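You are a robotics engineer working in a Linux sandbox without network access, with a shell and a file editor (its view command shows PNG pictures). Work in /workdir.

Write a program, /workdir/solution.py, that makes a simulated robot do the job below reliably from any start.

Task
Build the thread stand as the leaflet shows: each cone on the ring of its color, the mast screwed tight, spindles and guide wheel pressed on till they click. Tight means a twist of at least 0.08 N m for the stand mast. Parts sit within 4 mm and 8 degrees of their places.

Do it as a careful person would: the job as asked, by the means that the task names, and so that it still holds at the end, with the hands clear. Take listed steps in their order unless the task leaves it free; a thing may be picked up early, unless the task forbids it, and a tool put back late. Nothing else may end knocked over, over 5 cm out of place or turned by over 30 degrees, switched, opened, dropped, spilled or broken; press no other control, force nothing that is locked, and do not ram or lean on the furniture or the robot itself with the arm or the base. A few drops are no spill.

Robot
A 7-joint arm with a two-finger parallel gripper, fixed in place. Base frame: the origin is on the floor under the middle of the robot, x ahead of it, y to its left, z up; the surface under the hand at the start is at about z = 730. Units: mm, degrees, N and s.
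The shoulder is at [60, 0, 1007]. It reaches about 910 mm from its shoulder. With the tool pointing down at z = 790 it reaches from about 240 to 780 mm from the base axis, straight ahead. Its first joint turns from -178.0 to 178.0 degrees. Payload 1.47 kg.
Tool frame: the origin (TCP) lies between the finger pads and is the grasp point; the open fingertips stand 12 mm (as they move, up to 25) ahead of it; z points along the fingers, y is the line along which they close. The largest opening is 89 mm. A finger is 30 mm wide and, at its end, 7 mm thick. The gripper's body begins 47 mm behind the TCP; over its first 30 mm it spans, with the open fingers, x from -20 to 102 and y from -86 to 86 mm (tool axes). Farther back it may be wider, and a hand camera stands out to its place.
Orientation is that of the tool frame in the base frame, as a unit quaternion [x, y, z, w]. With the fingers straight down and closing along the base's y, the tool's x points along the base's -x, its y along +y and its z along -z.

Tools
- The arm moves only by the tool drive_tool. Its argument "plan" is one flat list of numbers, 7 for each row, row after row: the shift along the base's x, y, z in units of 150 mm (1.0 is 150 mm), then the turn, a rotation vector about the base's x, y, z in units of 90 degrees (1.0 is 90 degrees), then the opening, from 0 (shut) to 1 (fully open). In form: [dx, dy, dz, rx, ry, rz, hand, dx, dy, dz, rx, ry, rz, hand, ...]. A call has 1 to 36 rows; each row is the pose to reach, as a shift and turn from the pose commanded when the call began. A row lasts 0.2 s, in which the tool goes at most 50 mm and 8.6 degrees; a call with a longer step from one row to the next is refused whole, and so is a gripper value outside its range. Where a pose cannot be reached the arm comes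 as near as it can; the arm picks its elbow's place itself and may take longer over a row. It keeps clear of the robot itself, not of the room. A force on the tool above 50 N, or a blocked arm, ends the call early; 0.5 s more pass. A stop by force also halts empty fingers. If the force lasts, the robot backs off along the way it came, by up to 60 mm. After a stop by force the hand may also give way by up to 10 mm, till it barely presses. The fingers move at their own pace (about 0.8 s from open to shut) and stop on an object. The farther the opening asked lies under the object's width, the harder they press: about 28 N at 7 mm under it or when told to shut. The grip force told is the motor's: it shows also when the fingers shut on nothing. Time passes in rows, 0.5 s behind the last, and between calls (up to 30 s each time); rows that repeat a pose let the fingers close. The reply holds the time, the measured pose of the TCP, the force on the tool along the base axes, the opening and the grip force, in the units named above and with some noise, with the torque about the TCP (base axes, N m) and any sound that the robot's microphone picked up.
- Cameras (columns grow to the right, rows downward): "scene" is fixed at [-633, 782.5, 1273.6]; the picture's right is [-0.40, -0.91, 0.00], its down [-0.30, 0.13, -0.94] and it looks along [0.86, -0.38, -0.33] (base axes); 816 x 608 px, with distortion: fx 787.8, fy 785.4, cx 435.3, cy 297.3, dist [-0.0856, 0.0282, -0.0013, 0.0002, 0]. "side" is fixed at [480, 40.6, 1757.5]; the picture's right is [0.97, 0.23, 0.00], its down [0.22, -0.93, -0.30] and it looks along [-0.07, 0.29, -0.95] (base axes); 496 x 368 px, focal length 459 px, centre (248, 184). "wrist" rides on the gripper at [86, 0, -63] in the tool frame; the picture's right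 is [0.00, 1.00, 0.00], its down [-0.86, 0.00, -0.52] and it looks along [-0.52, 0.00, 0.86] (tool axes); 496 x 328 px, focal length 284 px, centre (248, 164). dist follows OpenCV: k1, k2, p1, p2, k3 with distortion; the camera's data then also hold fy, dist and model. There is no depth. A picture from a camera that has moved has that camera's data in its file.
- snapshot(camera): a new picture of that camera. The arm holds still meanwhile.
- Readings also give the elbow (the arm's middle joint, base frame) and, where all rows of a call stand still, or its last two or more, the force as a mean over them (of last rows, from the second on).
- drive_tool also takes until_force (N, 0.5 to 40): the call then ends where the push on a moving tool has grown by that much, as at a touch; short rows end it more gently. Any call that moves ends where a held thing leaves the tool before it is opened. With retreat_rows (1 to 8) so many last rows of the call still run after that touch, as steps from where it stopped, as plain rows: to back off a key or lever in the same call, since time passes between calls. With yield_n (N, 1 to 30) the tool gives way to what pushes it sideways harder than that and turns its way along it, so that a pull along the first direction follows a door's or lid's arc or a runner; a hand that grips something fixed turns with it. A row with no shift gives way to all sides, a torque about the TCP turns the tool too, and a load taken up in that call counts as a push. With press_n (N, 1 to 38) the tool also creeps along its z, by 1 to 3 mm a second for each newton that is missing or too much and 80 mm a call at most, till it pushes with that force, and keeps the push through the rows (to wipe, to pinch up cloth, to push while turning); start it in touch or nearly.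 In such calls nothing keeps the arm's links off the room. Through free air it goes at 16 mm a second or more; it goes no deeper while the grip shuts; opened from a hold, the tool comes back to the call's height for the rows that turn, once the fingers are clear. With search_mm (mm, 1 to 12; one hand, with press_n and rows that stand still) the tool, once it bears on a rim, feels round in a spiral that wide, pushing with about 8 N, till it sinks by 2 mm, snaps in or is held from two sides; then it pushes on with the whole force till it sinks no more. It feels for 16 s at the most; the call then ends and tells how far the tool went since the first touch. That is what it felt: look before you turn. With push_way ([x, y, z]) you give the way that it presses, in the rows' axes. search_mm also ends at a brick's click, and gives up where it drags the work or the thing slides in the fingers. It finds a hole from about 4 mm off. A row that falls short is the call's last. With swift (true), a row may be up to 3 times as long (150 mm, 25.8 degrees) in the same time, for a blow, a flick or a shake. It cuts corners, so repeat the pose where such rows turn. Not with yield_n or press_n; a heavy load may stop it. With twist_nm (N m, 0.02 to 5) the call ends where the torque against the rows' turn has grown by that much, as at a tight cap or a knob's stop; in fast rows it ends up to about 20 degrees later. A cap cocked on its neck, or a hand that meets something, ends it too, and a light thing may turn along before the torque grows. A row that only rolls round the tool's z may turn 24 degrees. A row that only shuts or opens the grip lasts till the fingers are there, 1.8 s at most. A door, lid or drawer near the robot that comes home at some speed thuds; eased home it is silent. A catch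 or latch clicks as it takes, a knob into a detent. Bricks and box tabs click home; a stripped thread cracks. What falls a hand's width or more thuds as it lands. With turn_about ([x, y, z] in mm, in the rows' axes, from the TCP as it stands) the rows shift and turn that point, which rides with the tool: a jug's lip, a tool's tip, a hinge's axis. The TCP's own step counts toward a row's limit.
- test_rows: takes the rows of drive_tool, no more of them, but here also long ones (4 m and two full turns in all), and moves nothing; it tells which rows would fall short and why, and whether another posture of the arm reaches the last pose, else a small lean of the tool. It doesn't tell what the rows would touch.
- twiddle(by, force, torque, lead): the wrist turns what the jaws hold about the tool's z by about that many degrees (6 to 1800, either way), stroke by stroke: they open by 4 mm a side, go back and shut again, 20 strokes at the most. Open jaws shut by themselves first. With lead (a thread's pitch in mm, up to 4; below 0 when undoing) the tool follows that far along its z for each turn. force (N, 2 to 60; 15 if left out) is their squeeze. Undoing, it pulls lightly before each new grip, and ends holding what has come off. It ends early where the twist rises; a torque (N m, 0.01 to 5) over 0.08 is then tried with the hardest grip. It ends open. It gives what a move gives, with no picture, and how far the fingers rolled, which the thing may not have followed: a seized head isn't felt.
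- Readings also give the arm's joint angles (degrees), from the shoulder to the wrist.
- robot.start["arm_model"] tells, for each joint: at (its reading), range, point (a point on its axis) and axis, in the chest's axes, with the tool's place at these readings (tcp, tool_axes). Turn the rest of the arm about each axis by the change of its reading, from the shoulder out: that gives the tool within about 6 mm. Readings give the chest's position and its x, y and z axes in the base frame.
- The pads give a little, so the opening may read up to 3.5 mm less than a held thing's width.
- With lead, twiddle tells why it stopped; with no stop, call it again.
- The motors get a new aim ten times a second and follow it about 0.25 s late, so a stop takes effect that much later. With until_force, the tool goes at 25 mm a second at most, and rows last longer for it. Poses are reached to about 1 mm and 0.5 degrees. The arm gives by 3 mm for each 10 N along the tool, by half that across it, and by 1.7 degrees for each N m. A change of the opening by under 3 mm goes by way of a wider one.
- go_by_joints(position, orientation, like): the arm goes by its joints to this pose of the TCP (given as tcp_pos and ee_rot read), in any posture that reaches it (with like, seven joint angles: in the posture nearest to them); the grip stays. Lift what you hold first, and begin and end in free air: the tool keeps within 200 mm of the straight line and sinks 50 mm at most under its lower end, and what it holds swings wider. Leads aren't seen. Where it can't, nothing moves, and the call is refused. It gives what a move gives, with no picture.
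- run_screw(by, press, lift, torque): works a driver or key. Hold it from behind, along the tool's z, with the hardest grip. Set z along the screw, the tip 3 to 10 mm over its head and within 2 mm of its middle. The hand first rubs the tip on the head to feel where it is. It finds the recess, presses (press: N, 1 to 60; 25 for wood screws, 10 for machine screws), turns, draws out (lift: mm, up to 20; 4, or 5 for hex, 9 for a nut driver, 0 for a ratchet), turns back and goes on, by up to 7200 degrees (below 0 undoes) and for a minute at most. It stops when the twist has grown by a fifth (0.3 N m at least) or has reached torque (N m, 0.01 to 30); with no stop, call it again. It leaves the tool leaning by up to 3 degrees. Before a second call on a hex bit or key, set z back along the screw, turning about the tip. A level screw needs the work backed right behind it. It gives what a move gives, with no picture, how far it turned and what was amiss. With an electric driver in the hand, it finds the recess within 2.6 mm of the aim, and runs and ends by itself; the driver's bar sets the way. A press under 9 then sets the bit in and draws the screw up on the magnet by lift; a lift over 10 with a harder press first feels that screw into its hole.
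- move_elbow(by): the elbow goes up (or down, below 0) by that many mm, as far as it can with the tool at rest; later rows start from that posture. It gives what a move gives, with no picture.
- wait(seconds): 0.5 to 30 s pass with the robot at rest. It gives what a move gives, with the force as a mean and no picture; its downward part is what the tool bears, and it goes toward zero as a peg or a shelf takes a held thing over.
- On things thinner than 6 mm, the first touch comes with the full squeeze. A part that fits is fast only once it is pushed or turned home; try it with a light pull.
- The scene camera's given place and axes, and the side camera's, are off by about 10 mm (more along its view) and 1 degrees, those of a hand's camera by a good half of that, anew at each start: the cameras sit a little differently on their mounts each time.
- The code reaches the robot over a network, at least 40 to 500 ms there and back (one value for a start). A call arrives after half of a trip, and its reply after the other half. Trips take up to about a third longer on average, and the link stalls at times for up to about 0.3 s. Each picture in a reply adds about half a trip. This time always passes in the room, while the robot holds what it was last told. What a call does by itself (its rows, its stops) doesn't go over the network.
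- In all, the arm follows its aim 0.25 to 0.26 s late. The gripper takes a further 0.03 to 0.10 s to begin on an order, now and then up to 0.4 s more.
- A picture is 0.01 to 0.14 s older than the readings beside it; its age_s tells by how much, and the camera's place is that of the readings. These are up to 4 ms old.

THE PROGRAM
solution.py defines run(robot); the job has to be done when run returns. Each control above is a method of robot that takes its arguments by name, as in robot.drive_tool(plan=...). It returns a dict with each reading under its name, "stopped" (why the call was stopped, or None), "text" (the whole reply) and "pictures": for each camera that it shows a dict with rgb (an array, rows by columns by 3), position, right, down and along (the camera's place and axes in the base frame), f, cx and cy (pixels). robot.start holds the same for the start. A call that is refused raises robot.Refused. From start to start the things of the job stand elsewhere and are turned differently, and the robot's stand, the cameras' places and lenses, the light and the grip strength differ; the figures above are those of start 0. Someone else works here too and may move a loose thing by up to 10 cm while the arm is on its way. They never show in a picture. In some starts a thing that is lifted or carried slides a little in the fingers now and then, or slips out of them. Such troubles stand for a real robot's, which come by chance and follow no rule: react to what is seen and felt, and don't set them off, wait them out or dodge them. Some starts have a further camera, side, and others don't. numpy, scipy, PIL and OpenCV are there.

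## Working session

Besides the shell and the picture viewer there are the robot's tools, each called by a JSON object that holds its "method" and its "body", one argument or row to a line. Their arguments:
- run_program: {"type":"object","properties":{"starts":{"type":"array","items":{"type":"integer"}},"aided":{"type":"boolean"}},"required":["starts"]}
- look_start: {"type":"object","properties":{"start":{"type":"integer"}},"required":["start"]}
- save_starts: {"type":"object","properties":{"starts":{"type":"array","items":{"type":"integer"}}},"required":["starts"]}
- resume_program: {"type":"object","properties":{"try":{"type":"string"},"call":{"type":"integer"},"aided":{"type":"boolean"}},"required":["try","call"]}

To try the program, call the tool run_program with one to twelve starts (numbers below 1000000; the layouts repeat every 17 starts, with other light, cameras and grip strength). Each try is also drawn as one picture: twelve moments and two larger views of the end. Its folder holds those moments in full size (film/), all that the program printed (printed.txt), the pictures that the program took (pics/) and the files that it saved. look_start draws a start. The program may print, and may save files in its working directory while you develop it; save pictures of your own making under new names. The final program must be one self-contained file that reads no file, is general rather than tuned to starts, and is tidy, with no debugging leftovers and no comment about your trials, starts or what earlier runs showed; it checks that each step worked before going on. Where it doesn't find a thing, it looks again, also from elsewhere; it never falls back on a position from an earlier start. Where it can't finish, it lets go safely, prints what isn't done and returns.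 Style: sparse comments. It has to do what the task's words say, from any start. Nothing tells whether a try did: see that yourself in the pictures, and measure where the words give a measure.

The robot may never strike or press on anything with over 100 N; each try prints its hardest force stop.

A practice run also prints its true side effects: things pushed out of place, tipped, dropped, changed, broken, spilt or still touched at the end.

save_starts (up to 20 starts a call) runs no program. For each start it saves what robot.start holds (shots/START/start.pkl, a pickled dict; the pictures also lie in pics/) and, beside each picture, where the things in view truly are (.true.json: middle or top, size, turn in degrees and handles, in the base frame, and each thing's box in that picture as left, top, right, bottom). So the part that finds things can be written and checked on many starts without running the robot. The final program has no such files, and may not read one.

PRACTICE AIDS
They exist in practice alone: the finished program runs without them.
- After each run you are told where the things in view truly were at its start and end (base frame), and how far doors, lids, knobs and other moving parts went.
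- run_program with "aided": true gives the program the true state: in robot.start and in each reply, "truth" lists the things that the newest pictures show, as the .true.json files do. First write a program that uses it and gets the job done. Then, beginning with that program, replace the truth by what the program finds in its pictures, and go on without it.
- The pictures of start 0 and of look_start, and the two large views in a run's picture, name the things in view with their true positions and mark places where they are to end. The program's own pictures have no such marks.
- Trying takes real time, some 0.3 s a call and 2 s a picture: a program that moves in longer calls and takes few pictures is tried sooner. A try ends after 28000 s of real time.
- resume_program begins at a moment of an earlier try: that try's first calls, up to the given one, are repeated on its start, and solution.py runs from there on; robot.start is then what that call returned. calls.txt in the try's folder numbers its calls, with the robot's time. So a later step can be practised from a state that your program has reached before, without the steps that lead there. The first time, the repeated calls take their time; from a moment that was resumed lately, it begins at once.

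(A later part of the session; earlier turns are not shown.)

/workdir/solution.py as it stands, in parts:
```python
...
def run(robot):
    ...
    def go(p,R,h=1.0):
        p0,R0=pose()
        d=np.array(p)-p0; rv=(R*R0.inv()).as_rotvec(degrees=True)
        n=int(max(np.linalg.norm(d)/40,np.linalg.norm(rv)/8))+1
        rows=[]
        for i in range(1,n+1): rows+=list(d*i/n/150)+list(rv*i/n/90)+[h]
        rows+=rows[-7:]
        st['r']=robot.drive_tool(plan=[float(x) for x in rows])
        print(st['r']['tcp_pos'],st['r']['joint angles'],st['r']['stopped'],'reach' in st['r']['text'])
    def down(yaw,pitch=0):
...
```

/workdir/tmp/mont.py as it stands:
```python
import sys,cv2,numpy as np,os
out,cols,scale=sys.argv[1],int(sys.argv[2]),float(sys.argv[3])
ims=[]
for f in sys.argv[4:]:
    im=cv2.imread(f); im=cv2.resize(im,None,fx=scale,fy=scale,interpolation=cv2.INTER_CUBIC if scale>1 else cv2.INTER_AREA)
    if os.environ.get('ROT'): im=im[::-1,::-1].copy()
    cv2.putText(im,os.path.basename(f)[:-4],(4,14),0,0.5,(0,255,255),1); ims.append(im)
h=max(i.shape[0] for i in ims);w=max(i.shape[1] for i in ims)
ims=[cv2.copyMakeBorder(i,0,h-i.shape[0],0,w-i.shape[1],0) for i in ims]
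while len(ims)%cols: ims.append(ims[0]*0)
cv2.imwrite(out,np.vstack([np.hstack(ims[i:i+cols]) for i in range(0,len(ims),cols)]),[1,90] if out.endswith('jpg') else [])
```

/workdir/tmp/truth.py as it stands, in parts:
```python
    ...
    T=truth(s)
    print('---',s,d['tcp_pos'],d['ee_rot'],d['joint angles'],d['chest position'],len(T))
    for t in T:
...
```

```bash
cd /workdir; cat > tmp/xlib.py <<'E'
import numpy as np, cv2, pickle, time
from scipy.spatial.transform import Rotation as Rot
np.set_printoptions(precision=2,suppress=True,linewidth=200)
def down(yaw,pitch=0):
    return Rot.from_euler('z',yaw,degrees=True)*Rot.from_euler('y',-pitch,degrees=True)*Rot.from_quat([0,1,0,0])
class X:
    def __init__(s,robot):
        s.b=robot;s.r=robot.start;s.h=1.0;s.log=[];s.shots=[]
    def pose(s): return np.array(s.r['tcp_pos'],float),Rot.from_quat(s.r['ee_rot'])
    def rep(s,tag,r=None):
        if r is not None: s.r=r
        r=s.r
        extra=[l for l in r['text'].split('\n') if l.split(':')[0] not in('clock','tcp_pos','ee_rot','contact_force','torque','finger_gap','grasp_force','joint angles','elbow','chest position','chest axes',"joints allow a turn about the tool's z of")]
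        s.log.append({k:v for k,v in r.items() if k not in('truth','pictures')})
        print(tag,r['clock'],r['tcp_pos'],'F',r['contact_force'],'T',r['torque'],'gap',r['finger_gap'],r['grasp_force'],r['stopped'] or '',extra or '')
    def go(s,p,R=None,h=None,v=40,hold=1,quiet=False,**kw):
        p0,R0=s.pose();R=R0 if R is None else R
        if h is not None: s.h=h
        d=np.array(p)-p0; rv=(R*R0.inv()).as_rotvec(degrees=True)
        n=int(max(np.linalg.norm(d)/v,np.linalg.norm(rv)/8))+1
        rows=[]
        for i in range(1,n+1): rows+=list(d*i/n/150)+list(rv*i/n/90)+[s.h]
        rows+=rows[-7:]*hold
        s.r=s.b.drive_tool(plan=[float(x) for x in rows],**kw)
        p1,R1=s.pose()
        if not quiet: s.rep('go err %s %s'%(p1-p,(R1*R.inv()).as_rotvec(degrees=True)))
    def rel(s,d,**kw): s.go(s.pose()[0]+d,**kw)
    def exact(s,p,R,n=2):
        s.go(p,R,quiet=True)
        for i in range(n): s.go(p,R,quiet=i<n-1)
    def grip(s,mm):
        s.h=float(np.clip(mm/89.1,0,1));s.rep('grip',s.b.drive_tool(plan=[0,0,0,0,0,0,s.h]*2))
    def snap(s,cam='wrist'):
        r=s.b.snapshot(camera=cam);s.shots.append((cam,r['pictures'][cam],{k:v for k,v in s.r.items() if k not in('truth','pictures')},r.get('truth')));return r
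    def look(s,target,dist,R):
        a=R.apply([-0.5163,0,0.8565])
        s.go(np.array(target)-a*dist-R.apply([86,0,-63]),R,quiet=True);s.snap()
    def save(s): pickle.dump((s.log,s.shots),open('dump.pkl','wb'))
E
cat tmp/xlib.py > solution.py; cat >> solution.py <<'E'
def run(robot):
    x=X(robot)
    x.rep('j',robot.go_by_joints(position=[450,0,1050],orientation=list(down(90).as_quat()),like=[0,0,0,90,0,90,90]))
    print(x.r['ee_rot'],x.r['joint angles'])
    P=np.array([525,-50,900.])
    for i in range(4): x.go(P,down(90))
    for i in range(2): x.rel([0,0,0])
    for d in ([.5,0,0],[.5,0,0],[-.5,0,0],[0,.5,0],[0,-.5,0],[0,0,-1],[0,0,-10],[0,0,-40]): x.rel(d)
    x.rep('wait',robot.wait(seconds=2))
    x.go([525,-50,815],down(90))
    for g in (89,70,54,40,25,10,0):
        x.grip(g);x.snap()
    x.go([400,60,1000],down(90))
    x.go([400,60,950],down(45));x.snap('scene');x.grip(54);x.snap('scene');x.grip(89);x.snap('scene')
    x.go([400,60,950],down(135));x.snap('scene');x.grip(0);x.snap('scene')
    x.go([450,-300,1050],down(180))
    x.look([584,-375,755],130,down(90,30).__mul__(Rot.identity()) if 0 else down(-90+360,25))
    x.go([500,-300,1050],down(180))
    x.go([500,-100,1050],down(110))
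    x.go([590,-100,1000],down(110,-10))
    x.save()
E
python3 - <<'E'
s=open('/workdir/solution.py').read()
i=s.index("    x.go([450,-300,1050],down(180))")
s=s[:i]+'''    x.go([450,-100,1050],down(180))
    x.go([450,-300,1050],down(240))
    x.look([584,-375,755],140,down(270,25))
    x.go([500,-330,1050],down(240))
    x.go([500,-100,1050],down(240))
    x.look([595,-200,915],150,down(270,30))
    x.go([560,-100,1000],down(270))
    x.look([595,-200,765],170,down(270,20))
    x.look([463,-200,765],170,down(270,20))
    x.go([500,-50,1000],down(270))
    x.look([525,-50,770],135,down(270,15))
    x.go([500,0,1050],down(180))
    x.go([500,0,1050],down(90))
    x.look([584,172,785],190,down(70,25))
    x.go([450,0,1050],down(90))
    x.save()
'''
open('/workdir/solution.py','w').write(s)
E
```

```text
(no output)
```

{"method": "run_program", "body": {
  "starts": [1]
}}

```text
start 1: the program ran to its end; ended at 80 s after 63 calls; force stops 0; side effects: none; picture: runs/004_start1/film.png
truly, at the start (base frame, mm): felt pad middle [434.0, 266.0, 746.0], turned -3.0 degrees; cone holder middle [318.0, -11.0, 750.0], turned -85.0 degrees; gold thread cone middle [584.0, 172.0, 783.0], turned -52.0 degrees; cone retainer middle [463.0, -299.0, 748.0], turned -155.0 degrees; felt pad middle [338.0, 207.0, 742.0], turned -69.0 degrees; cone holder middle [470.0, 192.0, 761.0], turned 135.0 degrees; green thread cone middle [642.0, 270.0, 783.0], turned 146.0 degrees; cone retainer middle [318.0, -71.0, 737.0], turned 180.0 degrees; felt pad middle [500.0, 97.0, 746.0], turned -90.0 degrees; cone holder middle [389.0, -9.0, 761.0], turned -155.0 degrees; blue thread cone middle [384.0, 114.0, 783.0], turned 57.0 degrees; cone retainer middle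 [547.0, -197.0, 748.0], turned -180.0 degrees; cone spindle middle [508.0, -200.0, 810.0], turned -90.0 degrees; cone spindle middle [460.0, -200.0, 810.0], turned -90.0 degrees; cone spindle middle [412.0, -200.0, 810.0], turned -90.0 degrees; stand mast middle [595.0, -200.0, 836.0], turned -90.0 degrees
truly, at the end (base frame, mm): felt pad middle [434.0, 266.0, 746.0], turned -3.0 degrees; cone holder middle [318.0, -11.0, 750.0], turned -85.0 degrees; gold thread cone middle [584.0, 172.0, 783.0], turned -52.0 degrees; cone retainer middle [463.0, -299.0, 748.0], turned -155.0 degrees; felt pad middle [338.0, 207.0, 742.0], turned -69.0 degrees; cone holder middle [470.0, 192.0, 761.0], turned 135.0 degrees; green thread cone middle [642.0, 270.0, 783.0], turned 146.0 degrees; cone retainer middle [318.0, -71.0, 737.0], turned 180.0 degrees; felt pad middle [500.0, 97.0, 746.0], turned -90.0 degrees; cone holder middle [389.0, -9.0, 761.0], turned -155.0 degrees; blue thread cone middle [384.0, 114.0, 783.0], turned 57.0 degrees; cone retainer middle [547.0, -197.0, 748.0], turned -180.0 degrees; cone spindle middle [508.0, -200.0, 810.0], turned -90.0 degrees; cone spindle middle [460.0, -200.0, 810.0], turned -90.0 degrees; cone spindle middle [412.0, -200.0, 810.0], turned -90.0 degrees; stand mast middle [595.0, -200.0, 836.0], turned -90.0 degrees
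0 [524.3, -51.4, 814.3] F [-0.3, 0.0, 0.0] T [-0.02, -0.05, -0.02] gap 53.9 0.0  ['mean force: [0.2, -0.02, 0.02]']
grip 29.4 [524.3, -51.4, 814.4] F [0.0, -0.5, -0.2] T [0.02, -0.03, 0.02] gap 39.9 0.1  ['mean force: [-0.14, 0.28, 0.01]']
grip 30.7 [524.3, -51.4, 814.4] F [-0.8, -0.8, 0.0] T [-0.02, -0.02, -0.03] gap 24.9 0.0  ['mean force: [-0.15, -0.1, -0.02]']
grip 32.0 [524.3, -51.4, 814.4] F [-0.1, -0.2, 0.1] T [0.02, 0.01, -0.02] gap 10.1 0.2  ['mean force: [-0.16, -0.07, 0.04]']
grip 33.3 [524.3, -51.4, 814.3] F [0.6, 0.1, 0.0] T [-0.01, -0.02, -0.01] gap 0.0 22.8  ['mean force: [-0.04, 0.3, 0.34]']
go err [1.  0.1 1. ] [-0.16 -0.16  0.16] 35.7 [401.0, 60.1, 1001.0] F [-0.3, 0.1, 0.1] T [0.0, -0.01, -0.04] gap 0.0 22.7  
go err [ 0.2 -1.3 -0.5] [ 0.3  -0.12 -0.08] 37.7 [400.2, 58.7, 949.5] F [-0.2, 0.1, -0.3] T [-0.01, 0.02, -0.02] gap 0.0 22.0  
grip 39.4 [400.2, 58.9, 949.7] F [0.2, -0.7, -0.3] T [-0.01, -0.03, -0.03] gap 53.5 0.1  ['mean force: [0.2, 0.03, -0.05]']
grip 41.0 [400.2, 58.9, 949.7] F [0.4, 0.4, 0.1] T [0.02, 0.0, -0.03] gap 88.1 0.0  ['mean force: [0.04, 0.01, -0.13]']
go err [1.  1.  0.3] [-0.26 -0.02 -0.18] 44.3 [401.0, 61.0, 950.3] F [0.1, 0.4, -0.9] T [-0.01, 0.03, 0.02] gap 88.1 0.1  
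grip 46.3 [400.4, 61.6, 950.3] F [0.6, 0.2, 0.0] T [0.01, -0.04, -0.02] gap 0.0 21.2  ['mean force: [-0.11, 0.03, -0.04]']
go err [ 0.2 -3.6 -2.6] [0.   0.11 0.  ] 48.5 [450.2, -103.6, 1047.4] F [0.3, -0.8, 0.1] T [0.05, 0.05, -0.01] gap 0.0 20.6  
go err [0.2 0.7 1.6] [0.2  0.11 0.16] 50.8 [450.2, -299.3, 1051.6] F [1.2, -0.6, 0.4] T [0.0, -0.03, -0.01] gap 0.0 20.8  
go err [-0.2 -2.1 -1.7] [-0.26 -0.02  0.51] 55.5 [499.8, -332.1, 1048.3] F [0.2, -1.0, 0.0] T [0.01, 0.01, 0.02] gap 0.0 21.2  
go err [ 3.  -1.5  0.4] [ 0.14  0.21 -0.51] 57.5 [503.0, -101.5, 1050.4] F [0.8, 0.4, -0.5] T [-0.04, 0.01, 0.0] gap 0.0 20.8  
go err [-1.6  0.8  1.2] [-0.08 -0.08 -0.08] 61.3 [558.4, -99.2, 1001.2] F [1.3, -0.2, 0.0] T [0.01, -0.02, -0.01] gap 0.0 20.8  
go err [ 0.4 -1.2  0.9] [-0.41 -0.24  0.  ] 67.0 [500.4, -51.2, 1000.9] F [-0.1, -0.2, -0.4] T [0.01, 0.0, -0.01] gap 0.0 21.1  
go err [-2.5 -1.3 -2.7] [ 0.23 -0.    0.34] 72.3 [497.5, -1.3, 1047.3] F [-0.6, -0.4, -0.2] T [0.01, -0.02, 0.0] gap 0.0 20.5  
go err [-0.6  2.3  1. ] [ 0.16  0.16 -0.4 ] 75.5 [499.4, 2.3, 1051.0] F [0.2, -0.3, 0.1] T [-0.02, -0.03, 0.01] gap 0.0 20.8  
go err [ 0.1 -0.4 -1.7] [ 0.16  0.16 -0.08] 79.8 [450.1, -0.4, 1048.3] F [0.2, -0.3, 0.0] T [-0.01, 0.0, 0.0] gap 0.0 20.2
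```

```bash
cd /workdir; head -18 runs/004_start1/printed.txt | cut -c1-110; ls runs/004_start1; F=($(ls runs/004_start1/pics/*wrist.png)); echo ${#F[@]}; python3 tmp/mont.py tmp/m.jpg 3 1.3 ${F[@]:3:1} ${F[@]:5:1} ${F[@]:7:8}; python3 - <<'E'
import cv2,glob,numpy as np
F=sorted(glob.glob('/workdir/runs/004_start1/pics/*scene.png'))[1:]
cv2.imwrite('/workdir/tmp/m2.jpg',np.hstack([cv2.resize(cv2.imread(f)[0:330,370:570],None,fx=1.9,fy=1.9,interpolation=cv2.INTER_CUBIC) for f in F]))
E
```

```text
j 5.3 [450.1, 0.2, 1049.7] F [0.7, -0.4, -0.1] T [-0.03, 0.0, 0.03] gap 88.8 0.1  
[0.708, -0.707, -0.002, -0.002] [-8.8, -17.5, 7.4, 121.0, 2.6, 76.3, 87.6]
go err [-0.3 -1.  -3. ] [-0.32  0.32 -0.16] 7.1 [524.7, -51.0, 897.0] F [-0.3, 0.3, -0.3] T [0.01, 0.0, -0.02]
go err [ 0.  -0.4  1.5] [-0.08 -0.24  0.32] 8.1 [525.0, -50.4, 901.5] F [-0.5, -0.2, -0.2] T [-0.03, 0.01, -0.
go err [ 0.  -0.5 -0.8] [-0.08 -0.24 -0.16] 9.1 [525.0, -50.5, 899.2] F [0.5, -0.4, -1.0] T [-0.01, -0.01, -0.
go err [0.5 0.7 1.5] [ 0.24  0.08 -0.16] 10.1 [525.5, -49.3, 901.5] F [-0.1, 0.8, -0.4] T [0.01, -0.01, 0.02] 
go err [0.  0.1 0. ] [0. 0. 0.] 11.1 [525.5, -49.2, 901.5] F [0.0, 0.4, -0.3] T [0.02, 0.03, -0.02] gap 88.8 0
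go err [0. 0. 0.] [0. 0. 0.] 12.1 [525.5, -49.2, 901.5] F [0.0, -0.4, 0.4] T [-0.01, 0.03, 0.0] gap 88.8 0.0  
go err [ 0.3  0.9 -0.2] [0. 0. 0.] 13.1 [526.3, -48.3, 901.3] F [-0.4, 0.1, -0.3] T [0.02, 0.0, 0.03] gap 88.8
go err [-0.6 -0.1  0. ] [0. 0. 0.] 14.1 [526.2, -48.4, 901.3] F [0.9, 0.6, 0.2] T [0.0, 0.0, -0.01] gap 88.8 0
go err [0.5 0.  0. ] [0. 0. 0.] 15.1 [526.2, -48.4, 901.3] F [-0.3, -0.2, 1.1] T [0.0, -0.02, 0.02] gap 88.8 0
go err [-0.7  0.4  1. ] [0. 0. 0.] 16.1 [525.5, -47.5, 902.3] F [0.2, 0.3, -0.6] T [0.01, -0.01, 0.04] gap 88.
go err [-0.9 -0.3  0. ] [0. 0. 0.] 17.1 [524.6, -48.3, 902.3] F [0.0, 0.7, -0.1] T [-0.01, 0.0, -0.02] gap 88.
go err [ 0.1  0.1 -0.1] [0. 0. 0.] 18.1 [524.7, -48.2, 901.2] F [-0.5, 0.0, 0.5] T [-0.01, -0.02, 0.03] gap 88
go err [-0.4  0.1 -0.2] [0. 0. 0.] 19.1 [524.3, -48.1, 891.0] F [0.0, -0.1, 0.1] T [-0.02, -0.01, 0.01] gap 88
go err [0.4 1.6 0. ] [0. 0. 0.] 20.2 [524.7, -46.5, 851.0] F [-0.7, -0.4, -0.4] T [0.01, -0.01, 0.0] gap 88.8 
wait 23.1 [524.8, -46.6, 851.3] F [-1.0, 0.5, -0.2] T [0.0, 0.03, -0.01] gap 88.8 0.0  ['mean force: [-0.15, -
go err [-0.7 -1.4 -0.6] [0.   0.16 0.16] 24.1 [524.3, -51.4, 814.4] F [0.2, 0.2, 0.4] T [-0.03, 0.0, 0.03] gap
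calls.txt
dump.pkl
film
film.png
pics
printed.txt
solution.py
14
```

View /workdir/tmp/m.jpg

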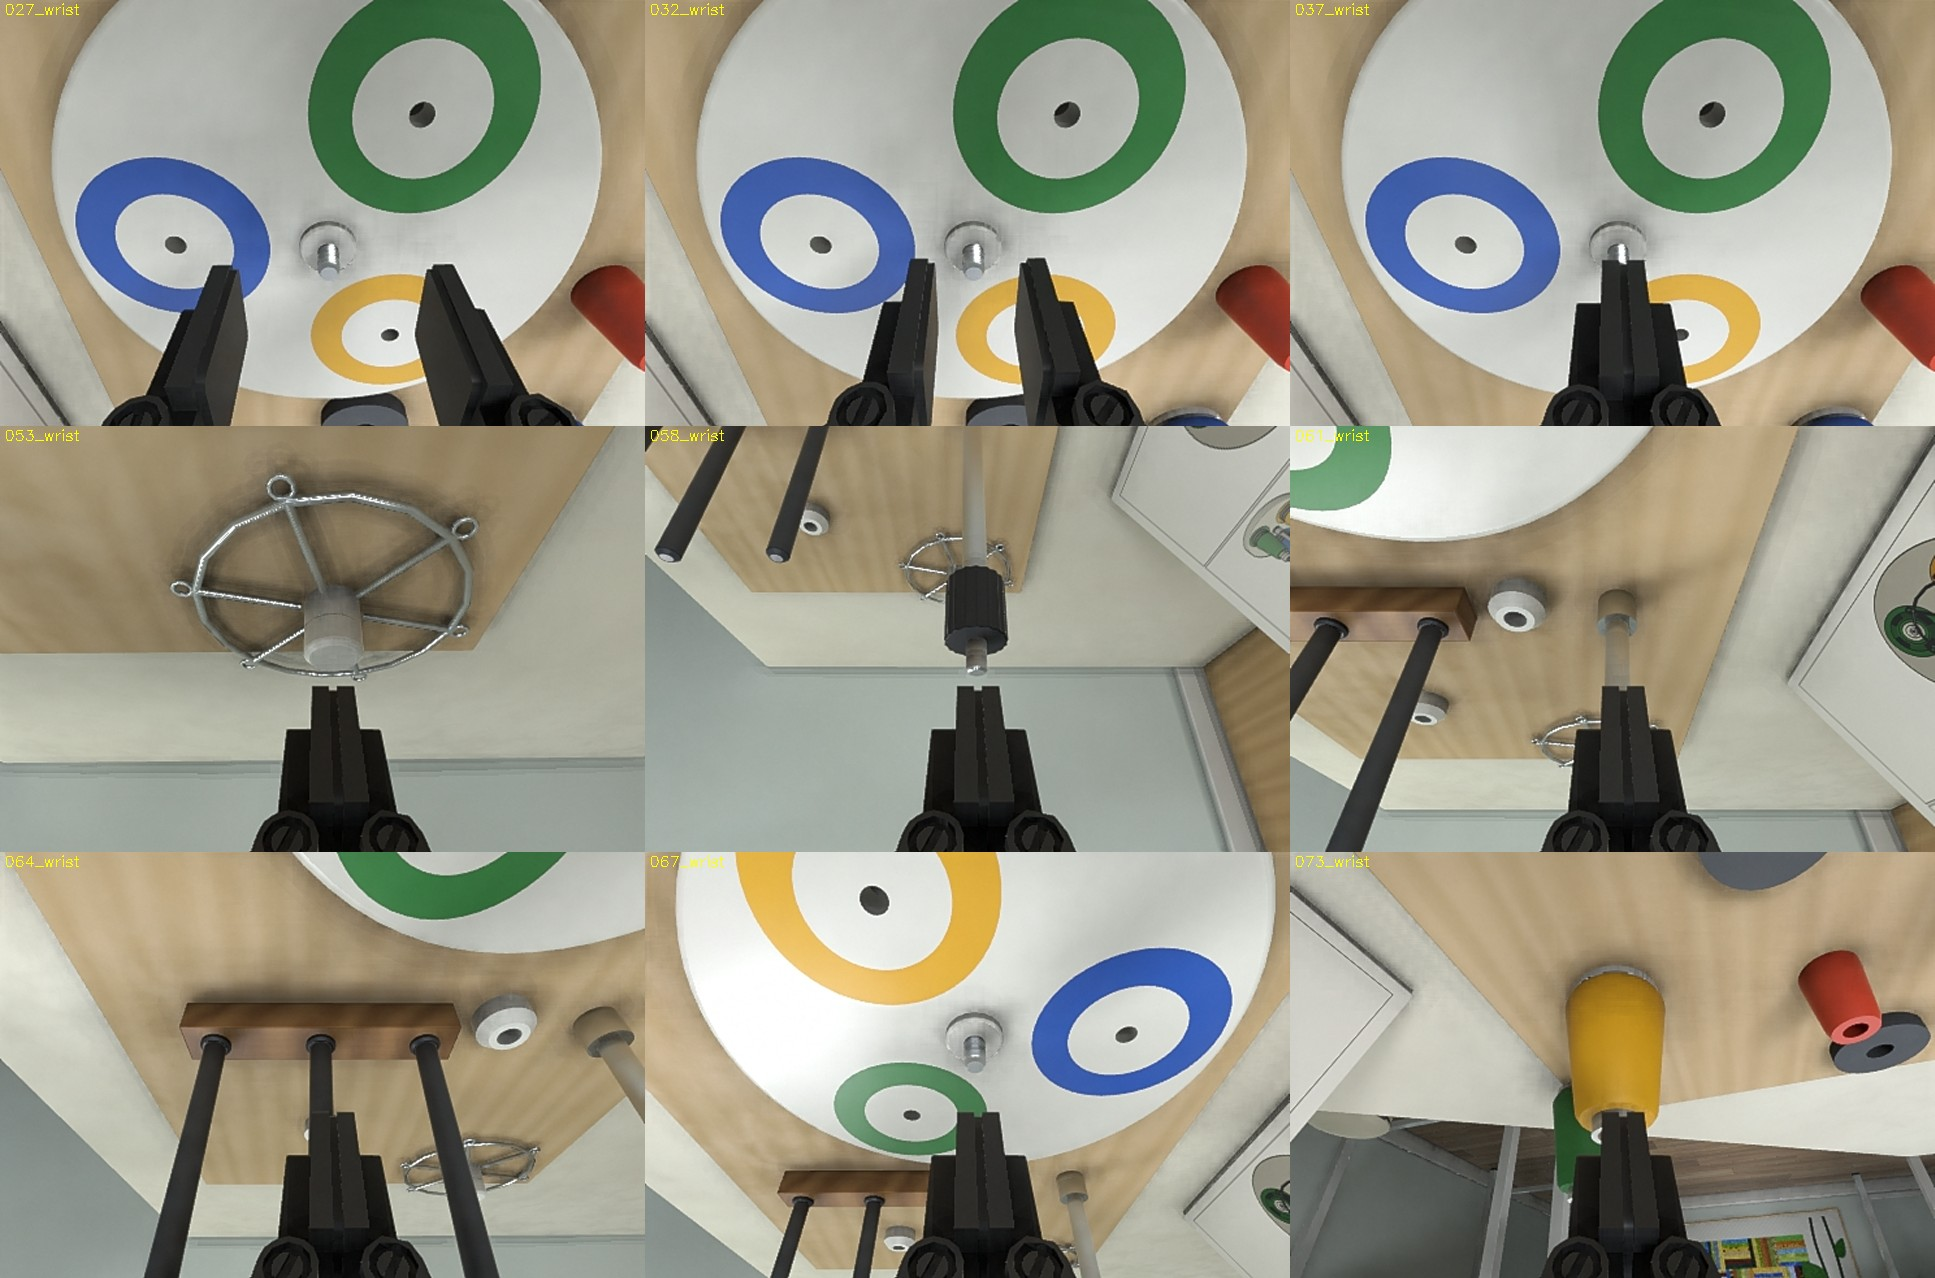

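View /workdir/tmp/m2.jpg

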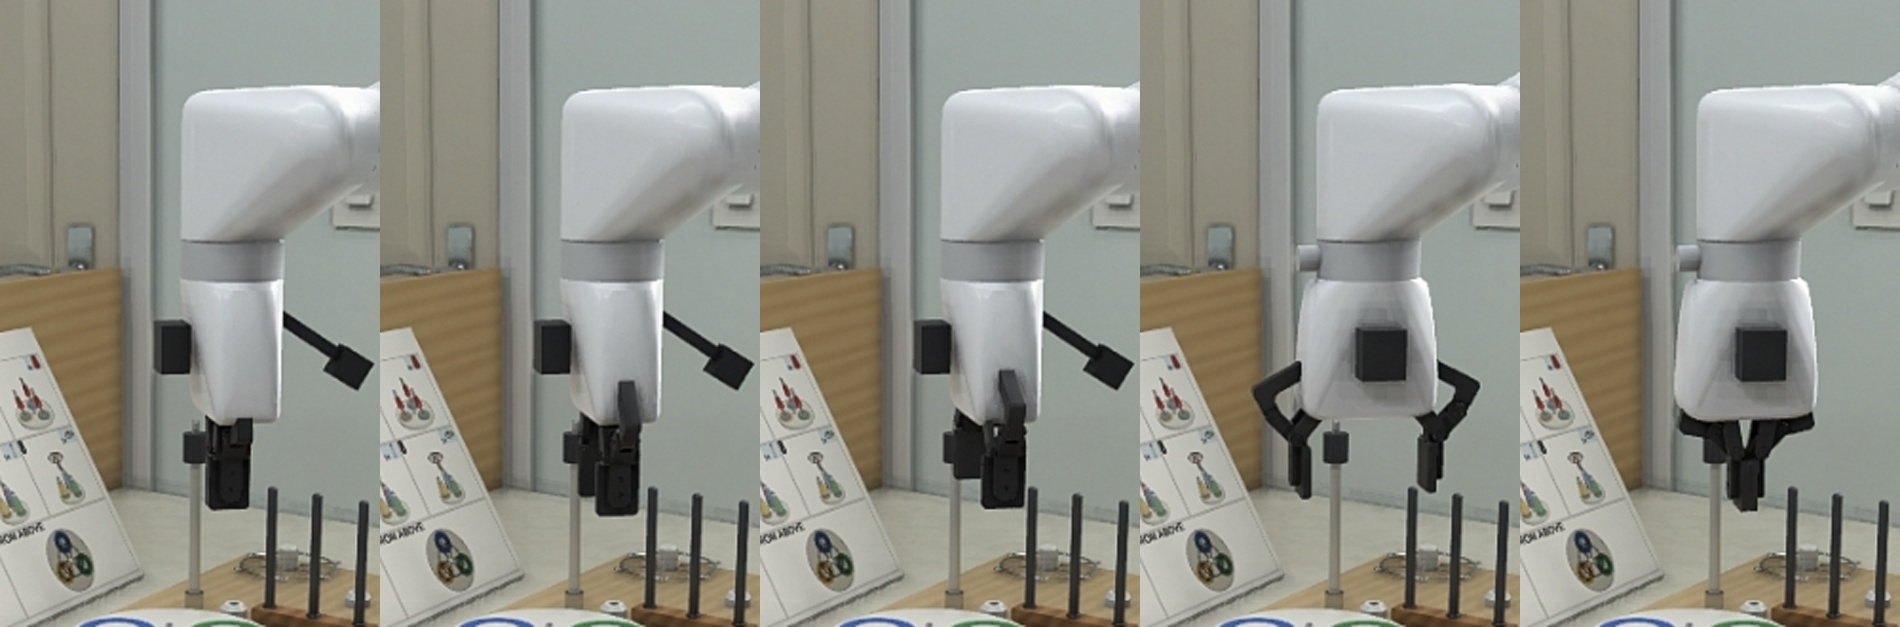

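```bash
cd /workdir; cat tmp/xlib.py > solution.py; cat >> solution.py <<'E'
def run(robot):
    x=X(robot)
    robot.go_by_joints(position=[500,-50,1000],orientation=list(down(135).as_quat()),like=[0,0,0,90,0,90,45])
    x.r=robot.wait(seconds=1)
    cmd=np.array([500,-50,1000.]);Rc=down(135)
    def step(d,rv=(0,0,0),n=1,hold=2,**kw):
        nonlocal cmd,Rc
        d=np.array(d,float);rv=np.array(rv,float);rows=[]
        for i in range(1,n+1): rows+=list(d*i/n/150)+list(rv*i/n/90)+[1]
        rows+=rows[-7:]*hold
        x.r=robot.drive_tool(plan=[float(v) for v in rows],**kw);cmd=cmd+d;Rc=Rot.from_rotvec(rv,degrees=True)*Rc
        p,R=x.pose();print(d,rv,n,hold,kw or '',p-cmd,(R*Rc.inv()).as_rotvec(degrees=True))
    step([0,0,0])
    for s in (.1,.3,.6,1,3,10,30):
        for d in ([1,0,0],[1,0,0],[-1,0,0],[0,1,0],[0,0,-1],[0,0,-1]): step(np.array(d)*s*(1 if s<30 else -1))
    for s in (.1,.5,3):
        for d in ([1,0,0],[-1,0,0],[0,0,1]): step([0,0,0],np.array(d)*s)
    for i in range(3): step([0,0,-10],n=5,until_force=5)
    for i in range(3): step([0,0,-10],n=5,hold=0)
    for i in range(3): step([0,0,10],n=1,hold=8)
E
```

```text
(no output)
```

{"method": "run_program", "body": {
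  "starts": [1],
  "aided": true
}}

```text
start 1: the program ran to its end; ended at 86 s after 63 calls; force stops 0; side effects: none; picture: runs/005_start1/film.png
truly, at the start (base frame, mm): felt pad middle [434.0, 266.0, 746.0], turned -3.0 degrees; cone holder middle [318.0, -11.0, 750.0], turned -85.0 degrees; gold thread cone middle [584.0, 172.0, 783.0], turned -52.0 degrees; cone retainer middle [463.0, -299.0, 748.0], turned -155.0 degrees; felt pad middle [338.0, 207.0, 742.0], turned -69.0 degrees; cone holder middle [470.0, 192.0, 761.0], turned 135.0 degrees; green thread cone middle [642.0, 270.0, 783.0], turned 146.0 degrees; cone retainer middle [318.0, -71.0, 737.0], turned 180.0 degrees; felt pad middle [500.0, 97.0, 746.0], turned -90.0 degrees; cone holder middle [389.0, -9.0, 761.0], turned -155.0 degrees; blue thread cone middle [384.0, 114.0, 783.0], turned 57.0 degrees; cone retainer middle [547.0, -197.0, 748.0], turned -180.0 degrees; cone spindle middle [508.0, -200.0, 810.0], turned -90.0 degrees; cone spindle middle [460.0, -200.0, 810.0], turned -90.0 degrees; cone spindle middle [412.0, -200.0, 810.0], turned -90.0 degrees; stand mast middle [595.0, -200.0, 836.0], turned -90.0 degrees
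truly, at the end (base frame, mm): felt pad middle [434.0, 266.0, 746.0], turned -3.0 degrees; cone holder middle [318.0, -11.0, 750.0], turned -85.0 degrees; gold thread cone middle [584.0, 172.0, 783.0], turned -52.0 degrees; cone retainer middle [463.0, -299.0, 748.0], turned -155.0 degrees; felt pad middle [338.0, 207.0, 742.0], turned -69.0 degrees; cone holder middle [470.0, 192.0, 761.0], turned 135.0 degrees; green thread cone middle [642.0, 270.0, 783.0], turned 146.0 degrees; cone retainer middle [318.0, -71.0, 737.0], turned 180.0 degrees; felt pad middle [500.0, 97.0, 746.0], turned -90.0 degrees; cone holder middle [389.0, -9.0, 761.0], turned -155.0 degrees; blue thread cone middle [384.0, 114.0, 783.0], turned 57.0 degrees; cone retainer middle [547.0, -197.0, 748.0], turned -180.0 degrees; cone spindle middle [508.0, -200.0, 810.0], turned -90.0 degrees; cone spindle middle [460.0, -200.0, 810.0], turned -90.0 degrees; cone spindle middle [412.0, -200.0, 810.0], turned -90.0 degrees; stand mast middle [595.0, -200.0, 836.0], turned -90.0 degrees
-0.19 -0.17  0.08]
[3. 0. 0.] [0. 0. 0.] 1 2  [0.1 0.8 0.3] [-0.19 -0.17  0.08]
[3. 0. 0.] [0. 0. 0.] 1 2  [ 0.6  0.  -0.1] [-0.19 -0.17  0.08]
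[-3.  0.  0.] [0. 0. 0.] 1 2  [0.6 0.7 0.5] [-0.19 -0.17  0.08]
[0. 3. 0.] [0. 0. 0.] 1 2  [ 0.3 -0.2 -0.4] [-0.19 -0.17  0.08]
[ 0.  0. -3.] [0. 0. 0.] 1 2  [0.8 0.  0.3] [-0.19 -0.17  0.08]
[ 0.  0. -3.] [0. 0. 0.] 1 2  [ 0.6 -0.1  0.3] [-0.19 -0.17  0.08]
[10.  0.  0.] [0. 0. 0.] 1 2  [-0.5 -0.6 -1.3] [-0.19 -0.17  0.08]
[10.  0.  0.] [0. 0. 0.] 1 2  [-0.8 -0.5 -0.1] [-0.19 -0.17  0.08]
[-10.   0.   0.] [0. 0. 0.] 1 2  [-0.6 -1.3  0.5] [-0.19 -0.17  0.08]
[ 0. 10.  0.] [0. 0. 0.] 1 2  [-0.6 -1.3  0.3] [-0.19 -0.17  0.08]
[  0.   0. -10.] [0. 0. 0.] 1 2  [-1.5 -0.3 -0.8] [-0.19 -0.17  0.08]
[  0.   0. -10.] [0. 0. 0.] 1 2  [-0.5  0.  -1.1] [-0.19 -0.17  0.08]
[-30.   0.   0.] [0. 0. 0.] 1 2  [-0.8  0.5 -1.6] [-0.19 -0.17  0.08]
[-30.   0.   0.] [0. 0. 0.] 1 2  [-0.2  0.2 -0.5] [-0.19 -0.17  0.08]
[30.  0.  0.] [0. 0. 0.] 1 2  [-1.7  0.6  1.3] [-0.19 -0.17  0.08]
[  0. -30.   0.] [0. 0. 0.] 1 2  [-1.4  1.5 -0.6] [-0.19 -0.17  0.08]
[ 0.  0. 30.] [0. 0. 0.] 1 2  [ 0.6  0.6 -1.7] [-0.19 -0.17  0.08]
[ 0.  0. 30.] [0. 0. 0.] 1 2  [ 0.5 -0.5 -1.4] [-0.19 -0.17  0.08]
[0. 0. 0.] [0.1 0.  0. ] 1 2  [ 0.5 -0.5 -1.5] [-0.29 -0.17  0.08]
[0. 0. 0.] [-0.1  0.   0. ] 1 2  [ 0.5 -0.5 -1.5] [-0.19 -0.17  0.08]
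[0. 0. 0.] [0.  0.  0.1] 1 2  [-0.1  0.3 -0.6] [-0.19 -0.17 -0.02]
[0. 0. 0.] [0.5 0.  0. ] 1 2  [ 0.   0.2 -0.6] [-0.2   0.12 -0.02]
[0. 0. 0.] [-0.5  0.   0. ] 1 2  [-0.1  0.2 -0.6] [ 0.3   0.12 -0.02]
[0. 0. 0.] [0.  0.  0.5] 1 2  [ 0.7 -0.6 -0.6] [-0.15 -0.06 -0.01]
[0. 0. 0.] [3. 0. 0.] 1 2  [ 1.2 -0.3 -0.4] [-0.02  0.02  0.2 ]
[0. 0. 0.] [-3.  0.  0.] 1 2  [ 0.9 -0.7 -0.2] [0.15 0.06 0.09]
[0. 0. 0.] [0. 0. 3.] 1 2  [ 0.9 -0.7 -0.2] [ 0.11 -0.04 -0.07]
[  0.   0. -10.] [0. 0. 0.] 5 2 {'until_force': 5} [ 0.1 -0.4  0.8] [ 0.11 -0.04 -0.07]
[  0.   0. -10.] [0. 0. 0.] 5 2 {'until_force': 5} [ 0.5 -0.5  0.3] [ 0.11 -0.04 -0.07]
[  0.   0. -10.] [0. 0. 0.] 5 2 {'until_force': 5} [-0.6  0.1  0.2] [ 0.11 -0.04 -0.07]
[  0.   0. -10.] [0. 0. 0.] 5 0  [ 0.5  0.1 -0.2] [ 0.11 -0.04 -0.07]
[  0.   0. -10.] [0. 0. 0.] 5 0  [-1.2  0.2  0.5] [ 0.21 -0.08 -0.07]
[  0.   0. -10.] [0. 0. 0.] 5 0  [ 0.4 -1.3  0.6] [ 0.11 -0.04 -0.07]
[ 0.  0. 10.] [0. 0. 0.] 1 8  [ 0.   0.4 -0.2] [ 0.21 -0.08 -0.07]
[ 0.  0. 10.] [0. 0. 0.] 1 8  [-0.3  0.6 -0.2] [ 0.21 -0.08 -0.07]
[ 0.  0. 10.] [0. 0. 0.] 1 8  [ 0.  -0.5 -0.1] [ 0.21 -0.08 -0.07]
```

```bash
cd /workdir; head -25 runs/005_start1/printed.txt | sed 's/\[0. 0. 0.\] 1 2//'
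```

```text
[0. 0. 0.]   [0.1 0.  0.1] [-0.19 -0.17  0.08]
[0.1 0.  0. ]   [0.  0.  0.1] [-0.19 -0.17  0.08]
[0.1 0.  0. ]   [ 0.4 -1.  -1.1] [-0.19 -0.17  0.08]
[-0.1  0.   0. ]   [-0.1  0.1 -0.1] [-0.19 -0.17  0.08]
[0.  0.1 0. ]   [-0.1  0.  -0.1] [-0.19 -0.17  0.08]
[ 0.   0.  -0.1]   [-1.  -0.9  0.1] [-0.19 -0.17  0.08]
[ 0.   0.  -0.1]   [ 0.   0.  -0.6] [-0.19 -0.17  0.08]
[0.3 0.  0. ]   [-0.3  0.  -0.6] [-0.19 -0.17  0.08]
[0.3 0.  0. ]   [-0.6  0.  -0.6] [-0.19 -0.17  0.08]
[-0.3  0.   0. ]   [0.4 0.5 0.1] [-0.19 -0.17  0.08]
[0.  0.3 0. ]   [-1.   0.2  0.1] [-0.19 -0.17  0.08]
[ 0.   0.  -0.3]   [-0.9  0.3 -0.6] [-0.19 -0.17  0.08]
[ 0.   0.  -0.3]   [-0.9  0.3 -0.3] [-0.19 -0.17  0.08]
[0.6 0.  0. ]   [-0.8  0.8 -0.1] [-0.19 -0.17  0.08]
[0.6 0.  0. ]   [-0.7  0.1 -0.4] [-0.19 -0.17  0.08]
[-0.6  0.   0. ]   [-0.1  0.2 -0.4] [-0.19 -0.17  0.08]
[0.  0.6 0. ]   [ 0.1  1.  -1.4] [-0.19 -0.17  0.08]
[ 0.   0.  -0.6]   [-0.2 -0.2  0.5] [-0.19 -0.17  0.08]
[ 0.   0.  -0.6]   [-0.1 -0.4 -0.3] [-0.19 -0.17  0.08]
[1. 0. 0.]   [-0.2  0.2 -0.1] [-0.19 -0.17  0.08]
[1. 0. 0.]   [ 0.2 -0.3 -0.3] [-0.19 -0.17  0.08]
[-1.  0.  0.]   [-0.2  0.3  0. ] [-0.19 -0.17  0.08]
[0. 1. 0.]   [ 0.5 -0.3  1.1] [-0.19 -0.17  0.08]
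[ 0.  0. -1.]   [ 0.7 -0.2  0.6] [-0.19 -0.17  0.08]
[ 0.  0. -1.]   [ 0.1  0.2 -0.2] [-0.19 -0.17  0.08]
```

```bash
cd /workdir; cat >> tmp/xlib.py <<'E'
class Y(X):
    def sync(s,p,R): s.cp=np.array(p,float);s.cR=R
    def go(s,p,R=None,h=None,v=40,hold=1,quiet=True,**kw):
        if not hasattr(s,'cp'): s.sync(*s.pose())
        p0,R0=s.cp,s.cR;R=R0 if R is None else R
        if h is not None: s.h=h
        d=np.array(p)-p0; rv=(R*R0.inv()).as_rotvec(degrees=True)
        n=int(max(np.linalg.norm(d)/v,np.linalg.norm(rv)/8))+1
        rows=[]
        for i in range(1,n+1): rows+=list(d*i/n/150)+list(rv*i/n/90)+[s.h]
        rows+=rows[-7:]*hold
        s.r=s.b.drive_tool(plan=[float(x) for x in rows],**kw)
        s.sync(p,R)
        if s.r['stopped'] or kw or not quiet: s.rep('go')
        if s.r['stopped'] or kw: s.sync(*s.pose())
    def align(s,p,R,tol=.45):
        p=np.array(p,float);s.go(p,R);E=[]
        for i in range(12):
            e=s.pose()[0]-p;E.append(s.pose()[0]-s.cp)
            if np.linalg.norm(e[:2])<tol:break
            s.go(p-np.sum(E,0)/(len(E)+1)+[0,0,.05*(-1)**i],R,hold=0)
        print('align',i,e)
    def press(s,n,rows=10,**kw):
        s.rep('press %s %s'%(n,kw),s.b.drive_tool(plan=[0,0,0,0,0,0,s.h]*rows,press_n=n,**kw));s.sync(*s.pose())
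    def tr(s,name,near):
        T=s.snap()['truth'];t=min((t for t in T if t['name']==name),key=lambda t:np.linalg.norm(np.array(t['centre'][:2])-near[:2]))
        print('   TRUTH',t['name'],t['centre'],t['tilt'],t['foot_top_z'])
E
cat tmp/xlib.py > solution.py; cat >> solution.py <<'E'
def run(robot):
    x=Y(robot);R=down(90)
    x.r=robot.go_by_joints(position=[500,-50,1000],orientation=list(R.as_quat()),like=[0,0,0,90,0,90,90]);x.sync([500,-50,1000],R)
    x.look([525,-50,761],200,down(90,-15));x.look([525,-50,761],200,down(170,-15));x.look([525,-50,761],200,down(250,-15));x.go([500,-50,1000],down(170))
    H={'b':np.array([583,-50.]),'y':np.array([496,.2]),'g':np.array([496,-100.2])}
    for k,sx in (('y',412),('b',460),('g',508)):
        x.go([sx,-200,1000],R,h=.35);x.go([sx,-200,920]);x.snap();x.go([sx,-200,868]);x.grip(0);x.snap()
        x.go([sx,-200,905],v=10,quiet=False);x.go([sx,-200,1030]);x.snap()
        x.go([*H[k],1030]);x.go([*H[k],900]);x.align([*H[k],889],R);x.snap()
        if k=='y':
            for n in (3,6,10,15,20,25): x.press(n)
        elif k=='b': x.press(25,search_mm=4)
        else:
            x.align([*(H[k]+[2,1]),889],R);x.press(25,search_mm=4)
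        x.tr('cone spindle',H[k])
        x.go(x.cp+[0,0,12],v=1,until_force=12)
        x.grip(30);x.go([*H[k],1000]);x.tr('cone spindle',H[k])
    x.save()
E
```

```text
(no output)
```

{"method": "run_program", "body": {
  "starts": [1],
  "aided": true
}}

```text
start 1: the program ran to its end; ended at 145 s after 92 calls; force stops 0; side effects: none; picture: runs/006_start1/film.png
truly, at the start (base frame, mm): felt pad middle [434.0, 266.0, 746.0], turned -3.0 degrees; cone holder middle [318.0, -11.0, 750.0], turned -85.0 degrees; gold thread cone middle [584.0, 172.0, 783.0], turned -52.0 degrees; cone retainer middle [463.0, -299.0, 748.0], turned -155.0 degrees; felt pad middle [338.0, 207.0, 742.0], turned -69.0 degrees; cone holder middle [470.0, 192.0, 761.0], turned 135.0 degrees; green thread cone middle [642.0, 270.0, 783.0], turned 146.0 degrees; cone retainer middle [318.0, -71.0, 737.0], turned 180.0 degrees; felt pad middle [500.0, 97.0, 746.0], turned -90.0 degrees; cone holder middle [389.0, -9.0, 761.0], turned -155.0 degrees; blue thread cone middle [384.0, 114.0, 783.0], turned 57.0 degrees; cone retainer middle [547.0, -197.0, 748.0], turned -180.0 degrees; cone spindle middle [508.0, -200.0, 810.0], turned -90.0 degrees; cone spindle middle [460.0, -200.0, 810.0], turned -90.0 degrees; cone spindle middle [412.0, -200.0, 810.0], turned -90.0 degrees; stand mast middle [595.0, -200.0, 836.0], turned -90.0 degrees
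truly, at the end (base frame, mm): felt pad middle [434.0, 266.0, 746.0], turned -3.0 degrees; cone holder middle [318.0, -11.0, 750.0], turned -85.0 degrees; gold thread cone middle [584.0, 172.0, 783.0], turned -52.0 degrees; cone retainer middle [463.0, -299.0, 748.0], turned -155.0 degrees; felt pad middle [338.0, 207.0, 742.0], turned -69.0 degrees; cone holder middle [470.0, 192.0, 761.0], turned 135.0 degrees; green thread cone middle [642.0, 270.0, 783.0], turned 146.0 degrees; cone retainer middle [318.0, -71.0, 737.0], turned 180.0 degrees; felt pad middle [500.0, 97.0, 746.0], turned -90.0 degrees; cone holder middle [389.0, -9.0, 761.0], turned -155.0 degrees; blue thread cone middle [384.0, 114.0, 783.0], turned 57.0 degrees; cone retainer middle [547.0, -197.0, 748.0], turned -180.0 degrees; cone spindle middle [496.0, -100.0, 816.0], turned -90.0 degrees; cone spindle middle [583.0, -50.0, 816.0], turned -90.0 degrees; cone spindle middle [496.0, 0.0, 815.0], turned -90.0 degrees; stand mast middle [595.0, -200.0, 836.0], turned -90.0 degrees
0] T [-0.03, 0.25, -0.02] gap 9.4 27.8  ['mean force: [-8.39, -1.67, 14.8]']
press 20 {} 54.5 [496.7, 0.3, 873.3] F [-8.1, -2.4, 18.1] T [-0.06, 0.31, 0.01] gap 9.4 27.5  ['mean force: [-9.72, -2.13, 19.62]']
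press 25 {} 57.0 [496.9, 0.4, 873.1] F [-11.9, -1.6, 24.9] T [-0.09, 0.37, -0.03] gap 9.4 27.2  ['mean force: [-11.35, -1.58, 24.44]']
   TRUTH cone spindle [497.0, 0.0, 815.0] 0 [748.0, 881.0]
go 60.6 [496.3, 0.4, 873.1] F [-0.8, -1.9, 1.1] T [-0.07, -0.01, 0.01] gap 9.4 27.3  
grip 62.0 [496.6, 1.9, 873.2] F [-0.1, 0.5, 0.0] T [0.02, -0.02, -0.04] gap 29.6 0.0  ['mean force: [-0.08, -0.39, 0.39]']
   TRUTH cone spindle [496.0, 0.0, 815.0] 0 [748.0, 881.0]
grip 69.9 [460.8, -202.0, 866.2] F [-0.4, 0.3, 0.5] T [0.01, -0.01, -0.02] gap 9.5 27.8  ['mean force: [0.07, -0.12, -0.06]']
go 71.6 [461.0, -200.1, 904.0] F [-0.3, -0.1, 0.1] T [0.0, 0.0, 0.0] gap 9.5 27.7  
align 1 [ 0.1 -0.1 -0.9]
press 25 {'search_mm': 4} 93.7 [582.9, -51.8, 869.2] F [1.1, 0.4, 0.5] T [-0.02, 0.0, 0.0] gap 9.5 27.3 stopped in row 10: it sank and bears again, or is held from two sides; the commanded pose is now the measured one ['mean force: [-0.63, 0.02, 7.74]', 'the tool went since the first touch: [-0.5, -2.3, -13.7]', 'heard: snap', 'stopped in row 10: it sank and bears again, or is held from two sides; the commanded pose is now the measured one']
   TRUTH cone spindle [583.0, -50.0, 815.0] 0 [748.0, 881.0]
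go 97.2 [584.0, -51.5, 880.7] F [-1.0, 0.6, 0.3] T [0.0, 0.03, 0.0] gap 9.5 27.7  ['heard: pop']
grip 98.6 [584.0, -51.5, 880.7] F [0.0, -0.2, -0.3] T [0.02, -0.01, -0.01] gap 29.5 0.1  ['mean force: [-0.14, 0.04, 0.02]']
   TRUTH cone spindle [583.0, -50.0, 816.0] 0 [749.0, 882.0]
grip 106.1 [509.4, -200.4, 868.1] F [-0.1, 0.4, -0.1] T [0.01, 0.06, 0.02] gap 9.8 28.3  ['mean force: [-0.1, -0.09, -0.06]']
go 107.8 [507.1, -199.1, 905.2] F [0.1, -0.7, -0.5] T [-0.01, -0.01, 0.02] gap 9.8 27.7  
align 4 [-0.1  0.4  1.3]
align 4 [ 0.  -0.2 -1.1]
press 25 {'search_mm': 4} 138.5 [499.9, -99.3, 883.8] F [-1.4, -0.8, 8.5] T [0.05, 0.2, 0.02] gap 9.8 27.5  ['mean force: [-0.61, 0.04, 7.64]', 'the tool went since the first touch: [1.2, 0.1, -0.9]']
   TRUTH cone spindle [500.0, -99.0, 827.0] 1 [761.0, 894.0]
go 142.0 [498.1, -98.6, 891.2] F [-1.2, -0.1, -0.4] T [-0.03, 0.02, 0.01] gap 9.8 28.0  
grip 143.4 [498.1, -98.5, 891.1] F [0.3, -0.1, -0.9] T [0.0, 0.02, -0.07] gap 29.6 0.0  ['mean force: [-0.27, -0.22, 0.01]']
   TRUTH cone spindle [496.0, -100.0, 816.0] 0 [749.0, 882.0]
```

```bash
cd /workdir; head -12 runs/006_start1/printed.txt | cut -c1-330; F=($(ls runs/006_start1/pics/*wrist.png)); echo ${#F[@]}; python3 tmp/mont.py tmp/m.jpg 3 1.2 ${F[@]:4:6}
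```

```text
grip 23.6 [413.0, -200.3, 869.3] F [-0.5, 0.0, 0.5] T [-0.01, -0.03, -0.01] gap 9.4 27.9  ['mean force: [-0.04, -0.16, 0.19]']
go 25.4 [410.4, -200.8, 904.2] F [-0.7, -0.4, -0.5] T [0.01, -0.01, 0.0] gap 9.4 27.7  
align 11 [0.8 0.  0.8]
press 3 {} 44.0 [496.7, 0.5, 885.7] F [-0.4, 0.2, 1.6] T [-0.03, 0.05, -0.01] gap 9.4 28.3  ['mean force: [-0.46, -0.18, 2.29]']
press 6 {} 46.7 [496.4, 0.3, 873.4] F [-4.0, -0.9, 5.0] T [-0.04, 0.1, -0.02] gap 9.4 28.0  ['mean force: [-1.74, -0.86, 2.87]', 'heard: snap']
press 10 {} 49.3 [496.5, 0.3, 873.4] F [-6.9, -1.8, 10.3] T [-0.03, 0.19, 0.0] gap 9.4 28.0  ['mean force: [-6.16, -1.75, 9.75]']
press 15 {} 51.9 [496.7, 0.3, 873.4] F [-8.5, -1.6, 15.0] T [-0.03, 0.25, -0.02] gap 9.4 27.8  ['mean force: [-8.39, -1.67, 14.8]']
press 20 {} 54.5 [496.7, 0.3, 873.3] F [-8.1, -2.4, 18.1] T [-0.06, 0.31, 0.01] gap 9.4 27.5  ['mean force: [-9.72, -2.13, 19.62]']
press 25 {} 57.0 [496.9, 0.4, 873.1] F [-11.9, -1.6, 24.9] T [-0.09, 0.37, -0.03] gap 9.4 27.2  ['mean force: [-11.35, -1.58, 24.44]']
   TRUTH cone spindle [497.0, 0.0, 815.0] 0 [748.0, 881.0]
go 60.6 [496.3, 0.4, 873.1] F [-0.8, -1.9, 1.1] T [-0.07, -0.01, 0.01] gap 9.4 27.3  
grip 62.0 [496.6, 1.9, 873.2] F [-0.1, 0.5, 0.0] T [0.02, -0.02, -0.04] gap 29.6 0.0  ['mean force: [-0.08, -0.39, 0.39]']
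22
```

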